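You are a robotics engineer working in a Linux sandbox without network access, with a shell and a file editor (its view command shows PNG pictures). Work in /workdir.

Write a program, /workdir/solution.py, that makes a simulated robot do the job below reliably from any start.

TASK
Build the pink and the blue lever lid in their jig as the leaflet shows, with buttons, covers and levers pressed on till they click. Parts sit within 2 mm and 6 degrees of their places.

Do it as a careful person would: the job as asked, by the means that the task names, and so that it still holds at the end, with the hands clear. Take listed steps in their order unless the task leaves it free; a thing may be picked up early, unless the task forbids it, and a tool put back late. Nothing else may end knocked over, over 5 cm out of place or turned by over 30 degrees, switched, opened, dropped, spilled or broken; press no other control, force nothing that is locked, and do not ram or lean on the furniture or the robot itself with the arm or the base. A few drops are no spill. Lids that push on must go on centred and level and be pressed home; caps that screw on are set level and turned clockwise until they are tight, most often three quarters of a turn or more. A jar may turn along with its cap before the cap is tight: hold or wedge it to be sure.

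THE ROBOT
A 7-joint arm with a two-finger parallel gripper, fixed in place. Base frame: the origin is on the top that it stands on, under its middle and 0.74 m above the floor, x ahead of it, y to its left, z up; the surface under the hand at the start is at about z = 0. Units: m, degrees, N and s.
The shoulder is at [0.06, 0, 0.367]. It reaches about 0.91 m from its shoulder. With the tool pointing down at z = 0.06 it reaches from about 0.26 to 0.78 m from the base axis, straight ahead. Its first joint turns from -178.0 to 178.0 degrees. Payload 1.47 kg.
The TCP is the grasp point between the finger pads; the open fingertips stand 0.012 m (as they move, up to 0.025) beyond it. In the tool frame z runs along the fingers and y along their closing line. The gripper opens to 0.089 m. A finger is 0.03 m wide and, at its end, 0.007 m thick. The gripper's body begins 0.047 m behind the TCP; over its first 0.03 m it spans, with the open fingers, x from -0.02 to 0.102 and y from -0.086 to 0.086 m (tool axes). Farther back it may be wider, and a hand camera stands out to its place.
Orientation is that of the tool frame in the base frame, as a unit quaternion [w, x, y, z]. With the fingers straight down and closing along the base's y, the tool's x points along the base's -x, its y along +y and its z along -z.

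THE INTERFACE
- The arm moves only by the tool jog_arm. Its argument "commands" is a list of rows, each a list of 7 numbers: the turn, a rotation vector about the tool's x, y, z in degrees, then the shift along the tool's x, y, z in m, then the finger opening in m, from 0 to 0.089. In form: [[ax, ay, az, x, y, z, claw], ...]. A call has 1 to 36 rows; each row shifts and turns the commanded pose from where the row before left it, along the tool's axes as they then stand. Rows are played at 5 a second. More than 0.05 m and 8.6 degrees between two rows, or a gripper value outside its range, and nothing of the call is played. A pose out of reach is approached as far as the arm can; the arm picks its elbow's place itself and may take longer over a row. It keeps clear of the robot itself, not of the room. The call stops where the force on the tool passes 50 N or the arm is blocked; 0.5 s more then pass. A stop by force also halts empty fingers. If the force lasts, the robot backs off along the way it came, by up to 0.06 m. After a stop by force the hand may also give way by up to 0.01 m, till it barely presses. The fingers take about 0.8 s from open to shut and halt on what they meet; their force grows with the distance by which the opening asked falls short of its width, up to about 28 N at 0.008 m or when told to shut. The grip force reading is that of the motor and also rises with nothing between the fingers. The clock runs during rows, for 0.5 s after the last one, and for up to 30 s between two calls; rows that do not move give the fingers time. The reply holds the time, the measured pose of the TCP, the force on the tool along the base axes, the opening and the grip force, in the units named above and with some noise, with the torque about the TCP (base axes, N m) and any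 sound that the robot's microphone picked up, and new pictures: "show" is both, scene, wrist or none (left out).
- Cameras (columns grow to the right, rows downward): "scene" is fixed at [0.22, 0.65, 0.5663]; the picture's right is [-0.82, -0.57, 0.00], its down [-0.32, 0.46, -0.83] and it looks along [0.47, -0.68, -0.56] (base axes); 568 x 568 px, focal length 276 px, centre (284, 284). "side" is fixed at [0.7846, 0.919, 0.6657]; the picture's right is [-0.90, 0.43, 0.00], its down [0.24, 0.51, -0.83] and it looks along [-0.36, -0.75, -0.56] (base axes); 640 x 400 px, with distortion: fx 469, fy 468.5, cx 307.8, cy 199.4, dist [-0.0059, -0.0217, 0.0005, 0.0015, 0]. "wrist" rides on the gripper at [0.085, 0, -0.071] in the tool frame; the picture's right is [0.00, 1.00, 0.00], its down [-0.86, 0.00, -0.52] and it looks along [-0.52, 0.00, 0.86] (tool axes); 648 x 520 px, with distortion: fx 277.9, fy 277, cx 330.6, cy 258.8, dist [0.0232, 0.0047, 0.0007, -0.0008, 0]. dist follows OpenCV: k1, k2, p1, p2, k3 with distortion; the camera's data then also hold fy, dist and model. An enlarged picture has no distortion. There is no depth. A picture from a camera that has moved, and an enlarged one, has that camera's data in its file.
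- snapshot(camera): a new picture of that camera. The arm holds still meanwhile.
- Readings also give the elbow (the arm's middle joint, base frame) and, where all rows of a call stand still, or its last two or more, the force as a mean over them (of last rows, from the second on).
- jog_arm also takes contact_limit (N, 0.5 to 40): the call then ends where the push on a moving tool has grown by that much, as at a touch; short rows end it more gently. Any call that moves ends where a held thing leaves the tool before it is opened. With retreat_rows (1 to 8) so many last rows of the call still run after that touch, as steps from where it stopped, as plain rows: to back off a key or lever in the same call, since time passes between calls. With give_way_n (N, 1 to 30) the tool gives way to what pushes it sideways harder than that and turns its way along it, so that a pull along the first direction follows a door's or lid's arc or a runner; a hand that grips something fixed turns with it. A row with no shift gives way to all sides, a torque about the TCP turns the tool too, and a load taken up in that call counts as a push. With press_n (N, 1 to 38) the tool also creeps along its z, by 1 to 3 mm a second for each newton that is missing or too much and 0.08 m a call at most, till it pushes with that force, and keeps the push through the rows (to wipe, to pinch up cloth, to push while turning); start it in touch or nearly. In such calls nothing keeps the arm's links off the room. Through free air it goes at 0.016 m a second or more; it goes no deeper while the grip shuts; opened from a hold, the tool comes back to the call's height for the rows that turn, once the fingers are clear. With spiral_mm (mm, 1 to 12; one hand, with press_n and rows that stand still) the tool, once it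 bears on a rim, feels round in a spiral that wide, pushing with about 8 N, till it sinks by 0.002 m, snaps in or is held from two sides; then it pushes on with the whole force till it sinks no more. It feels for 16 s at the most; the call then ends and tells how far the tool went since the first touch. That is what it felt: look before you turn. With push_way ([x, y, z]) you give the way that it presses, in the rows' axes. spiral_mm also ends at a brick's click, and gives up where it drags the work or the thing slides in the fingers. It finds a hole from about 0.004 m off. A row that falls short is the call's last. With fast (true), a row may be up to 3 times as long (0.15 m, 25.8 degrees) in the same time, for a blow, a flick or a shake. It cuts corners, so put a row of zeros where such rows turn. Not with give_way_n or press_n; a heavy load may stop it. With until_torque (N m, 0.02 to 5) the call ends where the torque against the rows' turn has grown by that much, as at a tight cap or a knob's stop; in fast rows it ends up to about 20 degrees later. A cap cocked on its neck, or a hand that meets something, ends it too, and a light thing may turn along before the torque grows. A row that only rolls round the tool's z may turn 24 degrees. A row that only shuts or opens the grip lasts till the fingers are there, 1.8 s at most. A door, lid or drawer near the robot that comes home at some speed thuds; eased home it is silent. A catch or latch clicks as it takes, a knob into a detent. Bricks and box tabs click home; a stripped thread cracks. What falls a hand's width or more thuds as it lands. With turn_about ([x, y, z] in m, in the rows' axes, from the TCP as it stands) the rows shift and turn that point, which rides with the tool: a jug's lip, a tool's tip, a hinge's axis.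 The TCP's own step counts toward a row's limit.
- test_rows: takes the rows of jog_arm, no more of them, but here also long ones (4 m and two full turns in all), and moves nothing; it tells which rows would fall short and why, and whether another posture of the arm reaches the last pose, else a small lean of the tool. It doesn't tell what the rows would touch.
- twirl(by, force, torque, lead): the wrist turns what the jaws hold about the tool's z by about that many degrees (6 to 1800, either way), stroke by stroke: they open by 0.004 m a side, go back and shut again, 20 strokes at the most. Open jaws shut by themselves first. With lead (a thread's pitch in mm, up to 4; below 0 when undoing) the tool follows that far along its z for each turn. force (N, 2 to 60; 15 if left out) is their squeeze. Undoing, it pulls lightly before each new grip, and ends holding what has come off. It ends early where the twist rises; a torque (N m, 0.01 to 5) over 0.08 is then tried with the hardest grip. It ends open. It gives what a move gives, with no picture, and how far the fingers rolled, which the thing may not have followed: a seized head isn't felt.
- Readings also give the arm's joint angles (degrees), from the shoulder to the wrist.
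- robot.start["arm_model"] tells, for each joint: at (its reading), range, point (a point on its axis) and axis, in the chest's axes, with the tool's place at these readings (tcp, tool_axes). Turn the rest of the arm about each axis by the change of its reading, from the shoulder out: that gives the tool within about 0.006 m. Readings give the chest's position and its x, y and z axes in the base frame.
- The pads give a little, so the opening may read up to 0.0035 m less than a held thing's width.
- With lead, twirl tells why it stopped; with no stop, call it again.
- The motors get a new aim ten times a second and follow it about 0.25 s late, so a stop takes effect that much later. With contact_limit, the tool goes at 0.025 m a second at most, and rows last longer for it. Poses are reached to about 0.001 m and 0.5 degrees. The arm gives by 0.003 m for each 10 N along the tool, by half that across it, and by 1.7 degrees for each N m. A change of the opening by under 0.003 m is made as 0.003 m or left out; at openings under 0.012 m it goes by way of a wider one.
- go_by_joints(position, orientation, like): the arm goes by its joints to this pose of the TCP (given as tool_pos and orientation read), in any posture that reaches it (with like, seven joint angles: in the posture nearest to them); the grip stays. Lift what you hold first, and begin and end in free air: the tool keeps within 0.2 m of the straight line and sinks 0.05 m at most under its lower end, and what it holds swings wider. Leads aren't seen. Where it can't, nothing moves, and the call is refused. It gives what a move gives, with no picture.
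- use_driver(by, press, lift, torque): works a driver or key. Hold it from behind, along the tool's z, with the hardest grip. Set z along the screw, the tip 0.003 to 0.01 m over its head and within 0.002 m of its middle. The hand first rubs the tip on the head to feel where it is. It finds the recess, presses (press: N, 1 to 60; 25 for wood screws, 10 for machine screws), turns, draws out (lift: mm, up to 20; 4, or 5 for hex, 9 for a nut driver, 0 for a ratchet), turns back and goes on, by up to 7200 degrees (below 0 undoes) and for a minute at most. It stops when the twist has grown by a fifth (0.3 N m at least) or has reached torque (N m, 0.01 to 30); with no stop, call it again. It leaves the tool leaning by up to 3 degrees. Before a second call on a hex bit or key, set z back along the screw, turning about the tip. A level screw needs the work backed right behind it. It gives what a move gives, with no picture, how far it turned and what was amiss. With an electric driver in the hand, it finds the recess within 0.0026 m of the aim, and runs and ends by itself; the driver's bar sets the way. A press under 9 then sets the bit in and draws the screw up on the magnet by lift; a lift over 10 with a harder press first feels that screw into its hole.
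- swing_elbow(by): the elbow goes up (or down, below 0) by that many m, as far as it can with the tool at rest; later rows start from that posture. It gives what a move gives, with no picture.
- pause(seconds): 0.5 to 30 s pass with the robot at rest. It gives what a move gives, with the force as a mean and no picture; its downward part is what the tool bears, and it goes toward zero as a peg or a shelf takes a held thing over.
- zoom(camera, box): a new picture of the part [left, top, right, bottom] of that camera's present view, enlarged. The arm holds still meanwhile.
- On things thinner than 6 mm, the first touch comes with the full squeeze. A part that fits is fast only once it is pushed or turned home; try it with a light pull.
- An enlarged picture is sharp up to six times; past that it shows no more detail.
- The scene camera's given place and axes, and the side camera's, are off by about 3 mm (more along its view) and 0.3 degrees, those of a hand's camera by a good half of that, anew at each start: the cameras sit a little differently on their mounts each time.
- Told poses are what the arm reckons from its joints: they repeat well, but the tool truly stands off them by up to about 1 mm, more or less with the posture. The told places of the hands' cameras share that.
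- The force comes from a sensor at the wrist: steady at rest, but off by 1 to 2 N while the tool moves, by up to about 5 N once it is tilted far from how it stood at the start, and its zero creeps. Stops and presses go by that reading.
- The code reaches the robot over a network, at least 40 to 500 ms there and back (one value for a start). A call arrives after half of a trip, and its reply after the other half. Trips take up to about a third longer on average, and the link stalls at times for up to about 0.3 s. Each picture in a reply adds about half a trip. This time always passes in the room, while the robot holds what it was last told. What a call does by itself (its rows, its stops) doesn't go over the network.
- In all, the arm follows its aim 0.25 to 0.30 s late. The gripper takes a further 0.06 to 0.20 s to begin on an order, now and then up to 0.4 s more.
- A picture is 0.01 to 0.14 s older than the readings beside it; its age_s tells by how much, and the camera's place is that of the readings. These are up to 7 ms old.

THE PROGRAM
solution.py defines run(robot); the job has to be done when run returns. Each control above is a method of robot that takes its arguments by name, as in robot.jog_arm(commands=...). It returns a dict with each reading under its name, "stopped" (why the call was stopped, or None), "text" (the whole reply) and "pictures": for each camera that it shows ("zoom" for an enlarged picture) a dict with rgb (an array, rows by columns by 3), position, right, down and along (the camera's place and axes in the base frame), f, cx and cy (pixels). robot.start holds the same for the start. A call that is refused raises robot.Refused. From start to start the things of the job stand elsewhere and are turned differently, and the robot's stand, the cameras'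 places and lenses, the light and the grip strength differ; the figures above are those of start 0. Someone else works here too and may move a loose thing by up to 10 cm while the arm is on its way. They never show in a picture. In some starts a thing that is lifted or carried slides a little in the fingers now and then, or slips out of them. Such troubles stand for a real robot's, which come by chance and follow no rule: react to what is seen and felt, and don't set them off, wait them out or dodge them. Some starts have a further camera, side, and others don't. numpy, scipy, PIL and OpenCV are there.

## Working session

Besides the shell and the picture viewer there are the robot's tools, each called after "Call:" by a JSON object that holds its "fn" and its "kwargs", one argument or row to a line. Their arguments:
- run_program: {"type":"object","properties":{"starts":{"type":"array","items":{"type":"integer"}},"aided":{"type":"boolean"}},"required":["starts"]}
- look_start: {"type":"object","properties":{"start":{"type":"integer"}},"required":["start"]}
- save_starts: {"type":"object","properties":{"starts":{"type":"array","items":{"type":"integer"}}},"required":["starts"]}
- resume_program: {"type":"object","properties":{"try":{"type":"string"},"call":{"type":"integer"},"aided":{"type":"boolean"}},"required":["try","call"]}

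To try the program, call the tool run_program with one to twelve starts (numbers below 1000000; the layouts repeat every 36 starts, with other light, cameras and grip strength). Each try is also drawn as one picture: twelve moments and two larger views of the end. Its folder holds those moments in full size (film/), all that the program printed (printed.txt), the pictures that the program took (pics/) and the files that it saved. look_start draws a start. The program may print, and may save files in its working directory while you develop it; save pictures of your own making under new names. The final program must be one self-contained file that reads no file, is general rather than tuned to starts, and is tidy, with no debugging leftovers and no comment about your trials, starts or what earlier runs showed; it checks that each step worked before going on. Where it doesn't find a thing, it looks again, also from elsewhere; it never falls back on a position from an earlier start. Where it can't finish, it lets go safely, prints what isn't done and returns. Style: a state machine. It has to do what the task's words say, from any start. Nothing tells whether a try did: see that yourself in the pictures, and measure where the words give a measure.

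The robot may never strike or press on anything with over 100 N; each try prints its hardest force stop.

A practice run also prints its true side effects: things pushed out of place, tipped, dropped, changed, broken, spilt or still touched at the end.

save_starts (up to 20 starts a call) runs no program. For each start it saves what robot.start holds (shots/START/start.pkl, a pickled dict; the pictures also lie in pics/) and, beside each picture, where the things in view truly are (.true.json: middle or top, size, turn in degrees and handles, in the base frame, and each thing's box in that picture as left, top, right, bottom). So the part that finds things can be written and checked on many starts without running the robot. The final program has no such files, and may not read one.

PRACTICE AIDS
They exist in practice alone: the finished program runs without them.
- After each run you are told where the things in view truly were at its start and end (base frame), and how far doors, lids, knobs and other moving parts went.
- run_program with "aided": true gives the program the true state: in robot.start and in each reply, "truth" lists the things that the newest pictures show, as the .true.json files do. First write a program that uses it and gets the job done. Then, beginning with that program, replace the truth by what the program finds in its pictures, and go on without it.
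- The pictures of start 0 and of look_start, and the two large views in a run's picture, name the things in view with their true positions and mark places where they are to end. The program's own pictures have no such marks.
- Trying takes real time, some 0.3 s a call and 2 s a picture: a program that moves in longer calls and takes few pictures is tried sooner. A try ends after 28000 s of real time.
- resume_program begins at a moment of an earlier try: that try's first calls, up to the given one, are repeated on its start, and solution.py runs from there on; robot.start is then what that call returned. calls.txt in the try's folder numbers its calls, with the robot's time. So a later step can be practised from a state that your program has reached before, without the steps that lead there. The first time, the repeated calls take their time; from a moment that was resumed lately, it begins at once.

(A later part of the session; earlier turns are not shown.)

```bash
cd /workdir/dev; wc -l src/*.py; cat build.py; cat src/a_geometry.py src/b_things.py
```

```text
   209 src/a_geometry.py
   134 src/b_things.py
   231 src/c_vision.py
   218 src/d_arm.py
   245 src/e_finding.py
   148 src/f_moving.py
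   140 src/g_scouting.py
   223 src/h_holding.py
   423 src/i_job.py
  1971 total
import sys,glob,base64
# build.py [final | extra.py ... | run call [steps] [extra.py]]
parts=[open(f).read() for f in sorted(glob.glob('/workdir/dev/src/*.py'))]
src='\n\n'.join(p.rstrip('\n')+'\n' for p in parts)
a=sys.argv[1:]
if a==['final']:
    src=''.join(l for l in src.splitlines(True) if not l.rstrip().endswith('#dbg'))
else:
    src+='\n'+open('/workdir/dev/dbg.py').read()
    if a and not a[0].endswith('.py'):
        f=sorted(glob.glob(f'/workdir/runs/{a[0]}/st/{int(a[1]):03d}_*.pkl'),key=__import__('os').path.getmtime)[0]; print(f)
        src+=f'''
def resumed(robot):
    job,name=restore(robot,_b64.b64decode({base64.b64encode(open(f,'rb').read())!r}),{int(a[1])})
    job.steps=job.steps[:{a[2] if a[2:] and a[2].isdigit() else 99}]
    job.troubles=0
    return job,name
def run(robot):
    job,name=resumed(robot); job.run(getattr(job,name))
'''
    src+=''.join('\n'+open(f).read() for f in a if f.endswith('.py'))
compile(src,'solution.py','exec'); open('/workdir/solution.py','w').write(src)
"""Builds the pink and the blue lever lid in their jig.

Lengths are in millimetres and angles in degrees; poses are 4 x 4 matrices.
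The program finds leaflet, jig and parts by fitting their shapes to pictures,
and works through the leaflet's steps with the state machine in class Job.
"""
from collections import namedtuple
from dataclasses import dataclass, field, replace
from functools import cached_property, lru_cache
from itertools import islice, product

import cv2
import numpy as np
from scipy.spatial.transform import Rotation

# ---------------------------------------------------------------- geometry

X, Y, Z = np.eye(3)
SAME = np.eye(4)
inverse = np.linalg.inv
norm = np.linalg.norm


def frame(at=(0, 0, 0), turn=(0, 0, 0)):
    """The pose at a place, turned by a rotation vector."""
    pose = np.eye(4)
    pose[:3, :3] = cv2.Rodrigues(np.radians(np.array(turn, float)))[0]
    pose[:3, 3] = at
    return pose


def turned(axis, angle):
    return frame(turn=axis * angle)


def moved(pose, points):
    """The points, given in the axes of the pose, in the axes that the pose is given in."""
    return np.asarray(points) @ pose[:3, :3].T + pose[:3, 3]


def place_of(pose):
    return pose[..., :3, 3]


def turn_of(pose):
    return Rotation.from_matrix(pose[..., :3, :3]).as_rotvec(degrees=True)


def heading_of(vector):
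    return np.degrees(np.arctan2(vector[..., 1], vector[..., 0]))


def tilt_of(pose):
    return np.degrees(np.arccos(np.clip(pose[2, 2], -1, 1)))


def wrapped(angle):
    return (angle + 180) % 360 - 180


def unit(vectors):
    return vectors / np.maximum(norm(vectors, axis=-1, keepdims=True), 1e-9)


def swing(start, end):
    """The shortest turn that takes one direction to another, as a rotation vector."""
    axis = np.cross(start, end)
    return unit(axis) * np.degrees(np.arctan2(norm(axis), np.dot(start, end)))


def compass(angles):
    """Level unit vectors with these headings."""
    angles = np.radians(angles)
    return np.stack([np.cos(angles), np.sin(angles), np.zeros_like(angles)], -1)


def spaced(start, end, step):
    """Evenly spaced points between two ends, without the ends."""
    start, end = np.array(start, float), np.array(end, float)
    count = max(1, round(norm(end - start) / step))
    return start + np.outer((np.arange(count) + 0.5) / count, end - start)


def strokes(pairs, step):
    """Rows of (point, tangent) along straight lines."""
    rows = [np.empty((0, 6))]
    for start, end in pairs:
        points = spaced(start, end, step)
        rows.append(np.c_[points, np.tile(unit(np.subtract(end, start)), (len(points), 1))])
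    return np.vstack(rows)


# ------------------------------------------------------------------ shapes

class Round:
    """A cylinder, or with another radius at its top a cone, about an upright axis."""

    def __init__(self, radius, bottom, top, top_radius=None, x=0, cut=False):
        self.radii = (radius, top_radius or radius)
        self.heights = (bottom, top)
        self.axis = X * x
        self.cut = cut
        rim = compass(np.arange(0, 360, 15))
        self.corners = np.vstack([self.axis + rim * r + Z * z for r, z in zip(self.radii, self.heights)])

    def distance(self, points):
        z = points[..., 2]
        wall = np.hypot(points[..., 0] - self.axis[0], points[..., 1]) - np.interp(z, self.heights, self.radii)
        return np.maximum(wall, np.maximum(self.heights[0] - z, z - self.heights[1]))

    def edges(self, step):
        rows = []
        for radius, z in zip(self.radii, self.heights):
            angles = np.linspace(0, 360, max(16, round(2 * np.pi * radius / step)), endpoint=False)
            rows.append(np.c_[self.axis + compass(angles) * radius + Z * z, compass(angles + 90)])
        return np.vstack(rows)

    def limbs(self, eye, step):
        """The two lines along which the wall turns away from the eye."""
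        toward = eye - self.axis
        if self.cut or self.radii[0] != self.radii[1] or norm(toward[:2]) <= self.radii[0]:
            return strokes([], step)
        aside = np.degrees(np.arccos(self.radii[0] / norm(toward[:2])))
        feet = self.axis + compass(heading_of(toward) + np.array([aside, -aside])) * self.radii[0]
        return strokes([(foot + Z * self.heights[0], foot + Z * self.heights[1]) for foot in feet], step)


class Prism:
    """A convex anticlockwise outline between two heights, all of it set in a pose."""

    def __init__(self, outline, bottom, top, pose=SAME, cut=False):
        flat = np.c_[outline, np.zeros(len(outline))]
        self.corners = moved(pose, np.vstack([flat + Z * bottom, flat + Z * top]))
        outward = np.vstack([unit(np.cross(np.roll(flat, -1, 0) - flat, Z)), -Z, Z])
        self.normals = outward @ pose[:3, :3].T
        self.offsets = (self.corners @ self.normals.T).max(0)
        self.cut = cut

    def distance(self, points):
        return (points @ self.normals.T - self.offsets).max(-1)

    def edges(self, step):
        low, high = np.split(self.corners, 2)
        return strokes([*zip(low, np.roll(low, 1, 0)), *zip(high, np.roll(high, 1, 0)), *zip(low, high)], step)

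    def limbs(self, eye, step):
        return strokes([], step)


def box(x, y, z, cut=False):
    x, y = sorted(x), sorted(y)
    return Prism([(x[0], y[0]), (x[1], y[0]), (x[1], y[1]), (x[0], y[1])], *z, cut=cut)


class Shape:
    """Pieces that are added or cut away in their order, and marks: further lines to be seen."""

    def __init__(self, pieces, step=1.5, marks=None):
        self.pieces, self.step = pieces, step
        self.marks = strokes([], step) if marks is None else marks
        self.solids = [piece.corners for piece in pieces if not piece.cut]
        self.corners = np.vstack(self.solids)
        self.bounds = box(*zip(self.corners.min(0), self.corners.max(0)))
        self.middle = self.bounds.corners.mean(0)
        self.radius = norm(self.corners - self.middle, axis=1).max()

    def distance(self, points):
        """About how far the points are outside the shape; below zero inside."""
        result = np.full(points.shape[:-1], np.inf)
        for piece in self.pieces:
            distance = piece.distance(points)
            result = np.maximum(result, -distance) if piece.cut else np.minimum(result, distance)
        return result

    def filled(self, lines):
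        """The share of a small ring round each line's point that lies in the material."""
        first = unit(np.cross(lines[:, 3:], [0.31, 0.53, 0.79]))
        second = np.cross(lines[:, 3:], first)
        ring = 0.2 * compass(np.arange(0, 360, 12))
        points = lines[:, None, :3] + ring[:, :1] * first[:, None] + ring[:, 1:2] * second[:, None]
        return (self.distance(points) < 0).mean(1)

    @cached_property
    def edges(self):
        lines = np.vstack([piece.edges(self.step) for piece in self.pieces])
        lines = lines[np.unique(lines[:, :3].round(2) + 0.0, axis=0, return_index=True)[1]]
        share = self.filled(lines)
        creased = (abs(share - 0.5) > 0.08) & (abs(share - 0.5) < 0.45)
        return np.vstack([lines[creased], self.marks])

    def lines(self, eye):
        limbs = np.vstack([piece.limbs(eye, self.step) for piece in self.pieces])
        return np.vstack([self.edges, limbs[abs(self.filled(limbs) - 0.5) < 0.1]])

    def hides(self, points, eye):
        """Which of the points the shape hides from the eye (all in the shape's axes)."""
        rays = unit(eye - points)
        nearest = ((self.middle - points) * rays).sum(1)
        travelled = np.maximum(nearest - self.radius, 0.6)
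        hidden = np.zeros(len(points), bool)
        active = np.flatnonzero(norm(points + rays * nearest[:, None] - self.middle, axis=1) < self.radius)
        while len(active):
            distance = self.distance(points[active] + rays[active] * travelled[active, None])
            hidden[active] = distance < -0.12
            travelled[active] += np.maximum(distance, 0.5)
            active = active[~hidden[active] & (travelled[active] < nearest[active] + self.radius)]
        return hidden


def label_marks(x):
    corners = [(x - 25, 39, 12.2), (x + 25, 39, 12.2), (x + 25, 53, 12.2), (x - 25, 53, 12.2)]
    return strokes(zip(corners, np.roll(corners, 1, 0)), 3)


def nest_pieces(x):
    return [Round(36, 11, 26, x=x), Round(26.2, 20, 60, x=x, cut=True), Round(26.2, 24.5, 26, 27.7, x=x, cut=True),
            Round(18.2, 12, 60, x=x, cut=True), Round(18.2, 19, 20, 19.2, x=x, cut=True)]


JIG = Shape([box((-99, 99), (-44, 54), (0, 12)), box((-123, 123), (-12, 12), (0, 4)), *nest_pieces(55), *nest_pieces(-55)], 3,
            np.vstack([label_marks(55), label_marks(-55)]))

VALVE = Shape([Round(17.5, 0, 3.3), Round(3.5, 3.3, 45), Round(3.5, 45, 46, 2.5)])
SEAL = Shape([Round(17, 0, 3), Round(7, 3, 11), Round(3.9, 0, 11, cut=True)])
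STOPPER = Shape([Round(21.5, 0, 4, 25.5), Round(25.5, 4, 23), Round(25.5, 23, 24, 24.5), Round(22.4, 13.3, 60, cut=True),
                 Round(3.9, 0, 13.3, cut=True), Round(12.5, 0, 9, cut=True)], 2)
BUTTON = Shape([Round(7, 0, 10), Round(7, 10, 11, 2), Round(3.8, 0, 8, cut=True)], 1)
COVER = Shape([Round(30, 0, 26.8), Prism([(14.4, -7.6), (29, -7.6), (33.9, 0), (29, 7.6), (14.4, 7.6)], 18, 26.8),
               Round(30, 0, 18), box((-29, 14.4), (-7.6, 7.6), (18, 26.8), cut=True),
               box((-31, -28), (-7.6, 7.6), (18, 28), cut=True), Round(9, 15, 18, cut=True),
               Round(26, 0, 15, cut=True)], 2)
SLOT_ENDS = Shape([box((-40, 40), (-7, 7), (17, 28)), box((-12, 12), (-8, 8), (16, 29), cut=True)])
LEVER = Shape([box((-12.5, 33), (-7, 7), (0.4, 3.6)), box((29.2, 33), (-7, 7), (-5, 0.4)),
               Prism([(-12.5, -8.9), (-12.5, 8.9), (-28.4, 8.9), (-31.5, 7.6), (-32.8, 4.5), (-32.8, -4.5),
                      (-31.5, -7.6), (-28.4, -8.9)], 0.7, 8.5)])
SPRING = Shape([Round(5.8, 0, 15.7), Round(4.7, 0, 15.7, cut=True)], 0.8)
TURNS = np.linspace(0, 6, 150)
COIL = 5.1 * compass(360 * TURNS) + np.outer(np.interp(TURNS, (0, 1, 5, 6), (0.4, 1.65, 14.55, 15.8)), Z)
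REST = Shape([box((-24.7, 24.7), (-15.5, 15.5), (0, 4)), box((-24.7, 24.7), (-4.7, 4.7), (4, 17.5))], 2)
LEAFLET = Shape([Prism([(-56, 264), (92, 0), (95, 0), (-54, 266)], -210, 210, frame(turn=np.full(3, 120 / np.sqrt(3)))),
                 box((-210, 210), (-97, 93), (0, 2))], 10)
WALLS = Shape([box((-900, 900), (-300, -105), (0, 1200)), box((-900, -650), (-105, 1200), (0, 1200)),
               box((650, 900), (-105, 1200), (0, 1200))])
BENCH = box((-620, 620), (-85, 660), (-10, 10))
TABLE = Shape([box((-1500, 1500), (-1500, 1500), (-100, 0))])
POLE = Shape([Round(32, 100, 1000)], 10)
STAND = Shape([box((-138, 139), (-131, 217), (69, 103)), Round(110, 0, 69), Round(63, 103, 290, x=60),
               Round(100, 290, 440, x=60)], 10)


@dataclass(eq=False)
class Kind:
    """A kind of thing: its colours, and the turns from upright in which it can lie on the bench."""
    name: str
    shape: Shape
    colours: tuple
    lies: tuple = ((0, 0, 0),)
    is_round: bool = True

    @property
    def rolls(self):
        return self.is_round and any(0 < lie[1] < 180 for lie in self.lies)


KINDS = {kind.name: kind for kind in (
    Kind("valve", VALVE, ("pale",), ((0, 0, 0), (0, 108, 0))),
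    Kind("seal", SEAL, ("orange",), ((0, 0, 0), (0, 180, 0))),
    Kind("stopper", STOPPER, ("pink", "blue"), ((0, 0, 0), (0, 90, 0), (0, 180, 0))),
    Kind("spring", SPRING, ("wire",), ((0, 0, 0), (0, 90, 0))),
    Kind("button", BUTTON, ("red",), ((0, 0, 0), (0, 90, 0), (0, 180, 0))),
    Kind("cover", COVER, ("pink", "blue"), ((0, 0, 0), (0, -90, 0), (0, 180, 0)), False),
    Kind("lever", LEVER, ("pale",), ((0, -5, 0), (90, 0, 0), (-90, 0, 0), (179.7, 0, -10)), False),
    Kind("rest", REST, ("black",), is_round=False))}
JIG_KIND = Kind("jig", JIG, ("grey",), is_round=False)


@dataclass(eq=False)
class Thing:
    """Something in the room. The margin is the distance to keep from it, the weight how well it was seen.

    Its rivals are other ways to lie that fit the picture nearly as well.
    """
    name: str
    shape: Shape
    pose: np.ndarray
    margin: float = 1.5
    colour: str = ""
    weight: float = 0
    examined: bool = False
    tints: list = field(default_factory=list)
    rivals: list = field(default_factory=list)

    @property
    def middle(self):
        return moved(self.pose, self.shape.middle)

    @property
    def corners(self):
        return moved(self.pose, self.shape.corners)

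    def stands_over(self, point):
        footprint = cv2.convexHull(np.float32(self.corners[:, :2]))
        return cv2.pointPolygonTest(footprint, (float(point[0]), float(point[1])), True) > -3

    def overlaps(self, other):
        """Whether two sightings cannot both be true; a part may well lie on a rest."""
        alike = (self.name == "rest") == (other.name == "rest")
        return alike and (self.stands_over(other.middle) or other.stands_over(self.middle))


def fingertip(gap):
    """How far the fingertips stand beyond the TCP at this opening."""
    return 12 + 55 * (np.sqrt(1 - (0.6448 - (89 - gap) / 110) ** 2) - 0.7644)


def hand_boxes(gap):
    """The hand as ranges of x, y and z in the tool's axes: first the two blades, then the rest."""
    half, tip = gap / 2, fingertip(gap)
    fingers = [((-x, x), sorted((side * (half + inner), side * (half + outer))), (tip - back, tip - front))
               for x, inner, outer, front, back in ((15, 0, 7, 0, 42), (9, 7, 12.5, 14, 42), (15, 3, 17, 42, 56),
                                                    (17, 3, 32, 55, 72))
               for side in (1, -1)]
    reach = 50 + 0.41 * gap
    return fingers + [((-21, 21), (-reach, reach), (-80, -47)), ((-38, 38), (-55, 55), (-150, -80)),
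                      ((62, 104), (-22, 22), (-102, -52)), ((38, 80), (-15, 15), (-150, -95)),
                      ((-78, -38), (-28, 28), (-155, -85))]


@lru_cache(None)
def hand_shape(gap):
    return Shape([box(*ranges) for ranges in hand_boxes(gap)[:9]], 5)


@lru_cache(None)
def hand_balls(gap):
    """Rows of (x, y, z, radius) that cover the hand's surface."""
    rows = []
    for number, ranges in enumerate(hand_boxes(gap)):
        step, radius = (5, 0) if number < 4 else (9, 1.5) if number < 8 else (18, 4)
        grid = np.array(list(product(*(np.linspace(a, b, int(np.ceil((b - a) / step)) + 1) for a, b in ranges))))
        skin = grid[box(*ranges).distance(grid) > -0.01]
        rows.append(np.c_[skin, np.full(len(skin), radius)])
    return np.vstack(rows)
```

```bash
cd /workdir/dev; cat src/c_vision.py src/d_arm.py
```

```text
# ---------------------------------------------------------------- pictures

CUBE = np.array(list(product((-1, 1), repeat=3)))


def painted(outlines, size):
    mask = np.zeros(tuple(size[::-1]), np.uint8)
    for outline in outlines:
        cv2.fillConvexPoly(mask, np.int32(outline.clip(-6e4, 6e4) * 8), 1, shift=3)
    return mask


def disc(radius):
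    return cv2.getStructuringElement(cv2.MORPH_ELLIPSE, (2 * round(min(radius, 20)) + 1,) * 2)


class View:
    """A picture, freed of distortion, with its camera's pose and the screens that hide parts of it."""

    def __init__(self, picture, pose=None, screens=()):
        self.rgb = np.ascontiguousarray(picture["rgb"], np.uint8)
        self.size = np.array(self.rgb.shape[1::-1])
        self.focal = picture["f"]
        self.centre = np.array([picture["cx"], picture["cy"]]) - 0.5
        if "dist" in picture:
            ideal = np.array([[self.focal, 0, self.centre[0]], [0, self.focal, self.centre[1]], [0, 0, 1]])
            lens = ideal * np.diag([0, picture["fy"] / self.focal - 1, 0]) + ideal
            self.rgb = cv2.undistort(self.rgb, lens, np.array(picture["dist"]), None, ideal)
        if pose is None:
            axes = np.column_stack([picture["right"], picture["down"], picture["along"]])
            pose = frame(np.array(picture["position"]) * 1000, Rotation.from_matrix(axes).as_rotvec(degrees=True))
        self.pose = pose
        self.screens = list(screens)

    @property
    def eye(self):
        return place_of(self.pose)

    def project(self, points):
        local = (np.asarray(points) - self.eye) @ self.pose[:3, :3]
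        return self.centre + self.focal * local[..., :2] / np.maximum(local[..., 2:], 1)

    def on_level(self, pixels, height):
        """Where the rays through the pixels meet a level plane."""
        flat = (np.asarray(pixels) - self.centre) / self.focal
        rays = np.concatenate([flat, np.ones_like(flat[..., :1])], -1) @ self.pose[:3, :3].T
        return self.eye + rays * (height - self.eye[2]) / np.minimum(rays[..., 2:], -0.05)

    def scale(self, points):
        """Pixels to the millimetre at the points."""
        return self.focal / np.maximum((np.asarray(points) - self.eye) @ self.pose[:3, 2], 1)

    @property
    def bench_scale(self):
        return self.scale(self.on_level(self.size / 2, 0))

    def frames(self, points):
        pixels = self.project(points)
        return ((pixels > 3) & (pixels < self.size - 4)).all(-1)

    def shows(self, points, screens=()):
        """Which points lie in the picture and behind none of the screens."""
        shown = self.frames(points)
        for screen in [*self.screens, *screens]:
            back = inverse(screen.pose)
            shown[shown] = ~screen.shape.hides(moved(back, points[shown]), moved(back, self.eye))
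        return shown

    @cached_property
    def slopes(self):
        """The colours' slopes along the rows and along the columns, in units of the picture's grain."""
        smooth = cv2.GaussianBlur(self.rgb.astype(np.float32), (0, 0), 1.0)
        across, down = (cv2.Sobel(smooth, -1, *order, scale=1 / 8) for order in ((1, 0), (0, 1)))
        grain = 1.0 + 1.5 * np.median(norm(across[::4, ::4], axis=-1))
        return across / grain, down / grain

    @cached_property
    def tones(self):
        """Each pixel's redness, brightness and blueness, as logarithms."""
        red, green, blue = np.log(cv2.GaussianBlur(self.rgb.astype(np.float32), (0, 0), 1) + 10).transpose(2, 0, 1)
        return np.dstack([red - green, green, blue - green])

    @cached_property
    def contrasts(self):
        """How each pixel's tones differ from those of the green bench top round it."""
        red, _, blue = self.tones.transpose(2, 0, 1)
        green = (red < -0.22) & (red + blue < -0.18)
        usual = np.median(blue[green]) if green.any() else 0
        top = cv2.erode(np.uint8(green & (cv2.blur(blue, (5, 5)) < usual + 0.05)), np.ones((7, 7)))
        sums = cv2.resize(np.dstack([self.tones, np.ones_like(red)]) * top[..., None], None, fx=0.125, fy=0.125,
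                          interpolation=cv2.INTER_AREA)
        sums = cv2.GaussianBlur(sums, (0, 0), 2.5) + 0.01 * cv2.GaussianBlur(sums, (0, 0), 12) + 1e-5 * sums.mean((0, 1))
        return self.tones - cv2.resize(sums[..., :3] / (sums[..., 3:] + 1e-12), tuple(self.size))

    @cached_property
    def covered(self):
        """How surely each pixel shows something else than the bench top, from 0 to 1; slits and bores count as covered."""
        red, bright, blue = self.contrasts.transpose(2, 0, 1)
        strangeness = np.maximum(red + 0.8 * blue.clip(0) + 0.3 * (bright - 0.15).clip(0), 2.4 * cv2.blur(blue, (3, 3)))
        covered = np.clip(strangeness / 0.16 - 0.5, 0, 1)
        covered = cv2.morphologyEx(covered, cv2.MORPH_CLOSE, disc(1.2 * self.bench_scale))
        _, labels, stats, _ = cv2.connectedComponentsWithStats(np.uint8(covered < 0.7))
        return np.maximum(covered, ((stats[:, 4] < 90 * self.bench_scale ** 2)[labels]) & (labels > 0))

    @cached_property
    def colours(self):
        """For each colour's name the pixels that may have it. Glare turns any colour white."""
        red, _, blue = self.tones.transpose(2, 0, 1)
        bright = self.contrasts[..., 1]
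        plain = (red > -0.13) & (red < 0.18) & (abs(blue) < 0.18)
        glare = 0.7 * (plain & (bright > 0.5))
        glints = cv2.dilate(cv2.morphologyEx(bright, cv2.MORPH_TOPHAT, disc(2 * self.bench_scale)), disc(2 * self.bench_scale))
        return {"pale": plain * np.clip(1 + 2 * bright, 0, 1), "black": plain * np.clip(-8 * bright, 0, 1),
                "grey": 1.0 * (red < 0.18), "wire": (red < 0.18) * np.clip(8 * glints - 0.6, 0, 1),
                "orange": 1.0 * ((red > 0.2) & (blue < -0.15)),
                "red": np.maximum((red > 0.35) & (blue > -0.22), 0.5 * (red > 0.12)),
                "pink": np.maximum((red > 0.1) & (red < 0.75) & (blue > -0.15), glare),
                "blue": np.maximum((red < -0.03) & (blue - red > 0.12), glare)}

    def outlines(self, shape, pose, grow=0):
        """Convex polygons that make up the silhouette of the shape, grown by so much."""
        steps = grow * CUBE if grow else np.zeros((1, 3))
        solids = [self.ahead(moved(pose, solid[:, None] + steps).reshape(-1, 3)) for solid in shape.solids]
        return [cv2.convexHull(np.float32(self.project(corners)))[:, 0] for corners in solids if len(corners)]

    def ahead(self, corners):
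        """The corners of as much of a convex solid as lies ahead of the camera."""
        depths = (corners - self.eye) @ self.pose[:3, 2] - 25
        front = depths > 0
        shares = depths[front, None] / (depths[front, None] - depths[~front])
        cuts = corners[front, None] + shares[..., None] * (corners[~front] - corners[front, None])
        return np.vstack([corners[front], cuts.reshape(-1, 3)])

    def silhouette(self, things, grow=0):
        """The pixels that the things cover, each grown by so many times its margin."""
        return painted([outline for thing in things for outline in
                        self.outlines(thing.shape, thing.pose, grow * thing.margin)], self.size) > 0

    def edges_near(self, pixels, normals, reach):
        """Offsets and weights of the four clearest edges that cross each pixel's normal within reach."""
        steps = np.arange(-np.ceil(reach) - 1, np.ceil(reach) + 1.1, 0.7)
        spots = (pixels[:, None] + normals[:, None] * steps[:, None]).astype(np.float32)
        across, down = (cv2.remap(slope, spots, None, cv2.INTER_LINEAR) for slope in self.slopes)
        nx, ny = normals.astype(np.float32).T[:, :, None, None]
        strength = norm(across * nx + down * ny, axis=-1)
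        aligned = np.maximum(strength - 1.2 * norm(down * nx - across * ny, axis=-1), 0)[:, 1:-1]
        before, here, after = strength[:, :-2], strength[:, 1:-1], strength[:, 2:]
        weights = ((here > before) & (here >= after)) * aligned ** 2 / (aligned ** 2 + 1 + 2 * aligned)
        offsets = steps[1:-1] + 0.35 * (before - after) / np.minimum(before - 2 * here + after, -1e-6)
        best = np.argsort(-weights, axis=1)[:, :4]
        return np.take_along_axis(offsets, best, 1).clip(-999, 999), np.take_along_axis(weights, best, 1)


Fit = namedtuple("Fit", "pose support seen")


def sight_lines(view, shape, pose, screens):
    """The shape's visible edge points and, for each, the normal in the picture."""
    lines = shape.lines(moved(inverse(pose), view.eye))
    points, tangents = moved(pose, lines[:, :3]), lines[:, 3:] @ pose[:3, :3].T
    along = view.project(points + 0.1 * tangents) - view.project(points)
    keep = view.shows(points, [Thing("", shape, pose), *screens]) & (norm(along, axis=1) > 0.03 * view.scale(points))
    return points[keep], unit(along[keep]) @ [[0, 1], [-1, 0]]


def fit(shape, pose, views, spread, screens=(), axes=SAME, pivot=None, mount_spread=(0,) * 6):
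    """Moves a shape till its edges lie on those in the views.

    The spread says how far off the pose may be: three shifts along the axes, and three turns about
    them through the pivot. With a mount_spread the views' common camera mount is corrected as well.
    The support is the share of the visible edges that were found.
    """
    spreads = np.array([*spread, *mount_spread], float)
    free = spreads > 0
    pivot = shape.middle if pivot is None else pivot
    basis = axes[:3, :3]
    total = np.zeros(free.sum())
    random = np.random.default_rng(0)
    support = seen = 0
    for scatter, starts in ((1, 60), (0.4, 20), (0.1, 1), (0.03, 1)):
        origin = moved(pose, pivot)
        gathered = []
        for view in views:
            points, normals = sight_lines(view, shape, pose, screens)
            if len(points) < 5:
                continue
            pixels, scale = view.project(points), view.scale(points)
            slant = -((pixels - view.centre) * normals).sum(1) / view.focal
            pull = np.c_[normals, slant] @ view.pose[:3, :3].T
            effect = np.c_[pull @ basis, np.radians(np.cross(points - origin, pull)) @ basis,
                           -pull @ view.pose[:3, :3], -np.radians(np.cross(points - view.eye, pull)) @ view.pose[:3, :3]]
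            effect = effect[:, free] * spreads[free]
            blur = max(0.2, 0.8 / np.median(scale))
            reach = 2.2 * scatter * np.percentile(norm(effect, axis=1), 90) + 4 * blur
            offsets, weights = view.edges_near(pixels, normals, reach * np.median(scale))
            gathered.append((effect, offsets / scale[:, None], weights, np.full(len(points), blur)))
        if not gathered:
            return Fit(pose, 0, 0)
        effect, offsets, weights, blur = (np.concatenate(column) for column in zip(*gathered))
        tries = scatter * random.normal(size=(starts, len(total))) * (np.arange(starts) > 0)[:, None]
        step, support = settle(effect, offsets, weights, blur, tries, total, scatter)
        seen = len(effect) * shape.step
        total += step
        change = np.zeros(12)
        change[free] = step * spreads[free]
        pose = frame(origin + basis @ change[:3], basis @ change[3:6]) @ frame(-origin) @ pose
        for view in views:
            view.pose = view.pose @ frame(change[6:9], change[9:])
    return Fit(pose, support, seen)


def settle(effect, offsets, weights, blur, tries, total, scatter):
    """Lets each try slide onto the nearest edges; gives the best one and its support."""
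    count = effect.shape[1]
    worth = min(0.25, 60 / len(effect))
    products = (effect[:, :, None] * effect[:, None]).reshape(len(effect), -1)
    wide = 0.4 * scatter * np.percentile(norm(effect, axis=1), 75)
    for share in (1, 0.7, 0.5, 0.3, 0.15, 0, 0, 0):
        width = blur + share * wide
        misses = offsets - (tries @ effect.T)[..., None]
        pulls = weights * np.exp(-0.5 * (misses / width[:, None]) ** 2)
        held = pulls.sum(-1)
        trust = worth * np.minimum(held, 1) / width ** 2
        miss = (pulls * misses).sum(-1) / (held + 1e-9)
        stiffness = (trust @ products).reshape(-1, count, count) + np.eye(count)
        tries = tries + np.linalg.solve(stiffness, ((trust * miss) @ effect - total - tries)[..., None])[..., 0]
    found = pulls.max(-1)
    best = np.argmax(worth * found.sum(1) - 0.25 * ((total + tries) ** 2).sum(1))
    return tries[best], found[best].mean()


# --------------------------------------------------------------------- arm

PIVOT = 60 * X
SHOULDER = PIVOT + 367 * Z
WRIST = -247 * Z  # in the tool's axes
OPEN = 89


def polar(pose):
    """A hand pose as azimuth, radius, height, two leans and spin; at no spin the camera is outermost."""
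    offset = place_of(pose) - PIVOT
    local = turned(Z, -heading_of(offset)) @ pose
    lean = swing(-Z, local[:3, 2])
    spin = heading_of((frame(turn=-lean) @ local)[:3, 0])
    return np.array([heading_of(offset), norm(offset[:2]), offset[2], lean[0], lean[1], spin])


def spin_of(pose):
    """The spin of a hand whose closing line is level."""
    return wrapped(heading_of(pose[:3, 1]) + 90 - heading_of(place_of(pose) - PIVOT))


def from_polar(azimuth, radius, height, roll, pitch, spin):
    return (frame(PIVOT + compass(azimuth) * radius + Z * height, Z * azimuth) @ frame(turn=(roll, pitch, 0))
            @ turned(Z, spin) @ turned(X, 180))


def sweep(start, goal, step=36):
    """The poses of an arc round the robot, close enough together for rows of a move."""
    first, last = polar(start), polar(goal)
    change = last - first
    length = norm([np.radians(change[0]) * max(first[1], last[1]), change[1], change[2]])
    angle = abs(change[0] + change[5]) + norm(change[3:5]) + abs(change[0]) * np.radians(norm(last[3:5]) + norm(change[3:5]))
    count = int(max(1, np.ceil(length / step), np.ceil(angle / 8)))
    return [from_polar(*first + change * (k + 1) / count) for k in range(count)]


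def line(start, goal, step=36):
    """The poses of a straight move."""
    change = inverse(start) @ goal
    shift, turn = place_of(change), turn_of(change)
    count = int(max(1, np.ceil(norm(shift) / step), np.ceil(norm(turn) / 8)))
    return [start @ frame(shift * (k + 1) / count, turn * (k + 1) / count) for k in range(count)]


def between(*stops):
    """The postures of straight moves by the joints from stop to stop."""
    return [joints for first, last in zip(stops, stops[1:])
            for joints in np.linspace(first, last, 2 + int((abs(last - first) * [4, 4, 3, 3, 2, 2, 1]).max() / 8))]


def raised(pose, by):
    return frame(Z * by) @ pose


def backed(pose, by):
    return pose @ frame(-Z * by)


def agree(first, second, shift, turn):
    change = inverse(first) @ second
    return norm(place_of(change)) < shift and norm(turn_of(change)) < turn


class Chain:
    """The arm's joints, from the model that the robot gives of itself."""

    def __init__(self, start, tool):
        model, chest = start["arm_model"], np.array(start["chest axes"])
        self.zero, self.tool = np.array(model["at"]), tool
        self.low, self.high = np.array(model["range"]).T + [[6], [-6]]
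        self.low[3], self.high[3] = 36, self.high[3] + 4  # the elbow may fold nearly shut, but not stretch out
        self.points = (np.array(model["point"]) @ chest + start["chest position"]) * 1000
        self.axes = unit(np.array(model["axis"]) @ chest)

    def forward(self, joints):
        """The tool's pose, and each joint's place and axis."""
        pose, points, axes = SAME, [], []
        for point, axis, angle in zip(self.points, self.axes, joints - self.zero):
            points.append(moved(pose, point))
            axes.append(pose[:3, :3] @ axis)
            step = turned(axis, angle)
            step[:3, 3] = point - step[:3, :3] @ point
            pose = pose @ step
        return pose @ self.tool, np.array(points), np.array(axes)

    def solve(self, goal, joints, rounds, ease=np.ones(7), slack=0):
        """The posture near this one that reaches the goal within the joints' ranges, or None."""
        for _ in range(rounds):
            pose, points, axes = self.forward(joints)
            twist = cv2.Rodrigues(goal[:3, :3] @ pose[:3, :3].T)[0].ravel()
            error = np.r_[place_of(goal) - place_of(pose), 200 * twist]
            if norm(error) < 0.5:
                return joints if ((joints > self.low - slack) & (joints < self.high + slack)).all() else None
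            effect = np.c_[np.cross(axes, place_of(pose) - points), 200 * axes].T * ease
            step = ease * np.degrees(effect.T @ np.linalg.solve(effect @ effect.T + 30 * np.eye(6), error))
            joints = joints + step / max(1, abs(step).max() / 20)
        return None

    def plain(self, goal):
        """The posture for a goal that keeps the elbow upright, or None."""
        azimuth, radius, *_, spin = polar(goal)
        guess = np.array([azimuth, radius / 10 - 15, 0, 200 - radius / 5, 0, radius / 12, -spin])
        return self.solve(goal, guess, 25, np.array([1, 1, 0.3, 1, 1, 1, 1]))

    def follow(self, poses, joints):
        """The postures in which the arm would pass the poses, or None."""
        postures, slack = [], np.maximum(joints - self.high, self.low - joints).clip(0) + 1
        for pose in poses:
            joints = self.solve(pose, joints, 8, slack=slack)
            if joints is None:
                return None
            postures.append(joints)
        return postures

    def crossings(self, first, last):
        """Rows of postures that lead from one to another: straight by the joints, or with the hand kept to an arc."""
        yield np.linspace(first, last, 2 + int(abs(last - first)[0] / 70))
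        arc = np.linspace(polar(self.forward(first)[0]), polar(self.forward(last)[0]), 5)
        stops = [self.solve(from_polar(*place), guess, 25) for place, guess in zip(arc, np.linspace(first, last, 5))]
        if all(stop is not None for stop in stops):
            yield stops

    def balls(self, joints):
        """Rows of (x, y, z, radius) that cover the arm from the upper arm to the wrist."""
        tool, points, axes = self.forward(joints)
        wrist = moved(tool, WRIST)
        links = ((points[1], points[2], 60), (points[3], points[5], 66), (points[5], wrist, 58),
                 (wrist, moved(tool, -160 * Z), 48), (points[3] - 45 * axes[3], points[3] + 45 * axes[3], 58))
        return np.vstack([np.c_[np.linspace(a, b, 6), np.full(6, radius)] for a, b, radius in links])


class Arm:
    """The robot's controls in millimetres. The aim is the pose that the robot was last told."""

    def __init__(self, robot):
        self.robot = robot
        self.clicks = 0
        self.read(robot.start)
        self.aim, self.claw = self.pose, min(self.gap, OPEN)
        self.chain = Chain(robot.start, self.pose)

    def read(self, reply):
        turn = Rotation.from_quat(np.roll(reply["orientation"], -1)).as_rotvec(degrees=True)
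        self.pose = frame(np.array(reply["tool_pos"]) * 1000, turn)
        self.joints = np.array(reply["joint angles"], float)
        self.gap = reply["finger_gap"] * 1000
        self.force = np.array(reply.get("mean force", reply["wrist_force"]), float)
        self.stopped = reply["stopped"]
        self.clicks += any(sound in str(reply.get("heard", "")) for sound in ("snap", "click"))
        trace(self, reply)  #dbg

    def play(self, poses, claw=None, **options):
        """Goes through the poses; False if the robot stopped on the way."""
        self.claw = self.claw if claw is None else claw
        for first in range(0, len(poses), 36):
            path = [self.aim, *poses[first:first + 36]]
            steps = [inverse(a) @ b for a, b in zip(path, path[1:])]
            rows = [[*turn_of(step).tolist(), *(place_of(step) / 1000).tolist(), self.claw / 1000] for step in steps]
            self.read(self.robot.jog_arm(commands=rows, **options))
            self.aim = path[-1]
            if self.stopped:
                self.aim = self.pose.copy()
                if "contact_limit" in options:
                    way = unit(place_of(path[-1]) - place_of(path[0]))
                    self.aim = frame(way * (way @ (place_of(self.pose) - place_of(path[0])))) @ path[0]
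                return False
        return True

    def go(self, goal, step=36, **options):
        """A straight move through free air, after which aim and pose have to agree."""
        arrived = self.play(line(self.aim, goal, step), **options)
        self.trim()
        return arrived

    def trim(self):
        """Draws the aim toward the pose, so that small errors in keeping track of it die away."""
        error = inverse(self.aim) @ self.pose
        share = 1 if norm(place_of(error)) > 2.5 else 0.12
        self.aim = self.aim @ frame(share * place_of(error), share * turn_of(error))

    def feel(self, goal, limit, step=3):
        """A slow straight move, slowest toward its end, that stops at a touch; True if it touched."""
        poses = [self.aim, *line(self.aim, goal, step)]
        near = max(0, len(poses) - 1 - round(6 / step))
        return not self.play(poses[1:near + 1] + line(poses[near], goal, step / 2), contact_limit=limit)

    def centre(self, goal, within, point=(0, 0, 0)):
        """Overdrives the aim sideways till this point of the hand, whose joints stick a little, stands as at the goal."""
        for _ in range(4):
            error = (moved(goal, point) - moved(self.pose, point)) * (1, 1, 0)
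            if norm(error) > within:
                self.play([frame(0.7 * error) @ self.aim])

    def rub(self, depth, radius):
        """Bears down and goes round a small circle, so that what is held slips off a rim."""
        low = raised(self.aim, -depth)
        self.play([low, *(frame(radius * way) @ low for way in compass(np.arange(0, 361, 45))), low])

    def grip(self, claw):
        self.play([self.aim], claw)

    def rest(self):
        self.read(self.robot.pause(seconds=0.5))

    def take_posture(self, joints):
        """Goes straight by the joints; where the robot declines that, the hand takes the same way by rows."""
        goal = self.chain.forward(joints)[0]
        turn = np.roll(Rotation.from_matrix(goal[:3, :3]).as_quat(), 1)
        try:
            self.read(self.robot.go_by_joints(position=(place_of(goal) / 1000).tolist(), orientation=turn.tolist(),
                                              like=joints.tolist()))
        except self.robot.Refused:
            note('REFUSED', joints)  #dbg
            stops = [self.aim, *(self.chain.forward(posture)[0] for posture in between(self.joints, joints)[1:])]
            return self.play([pose for a, b in zip(stops, stops[1:]) for pose in line(a, b)])
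        self.aim = self.pose if self.stopped else goal
        return not self.stopped
```

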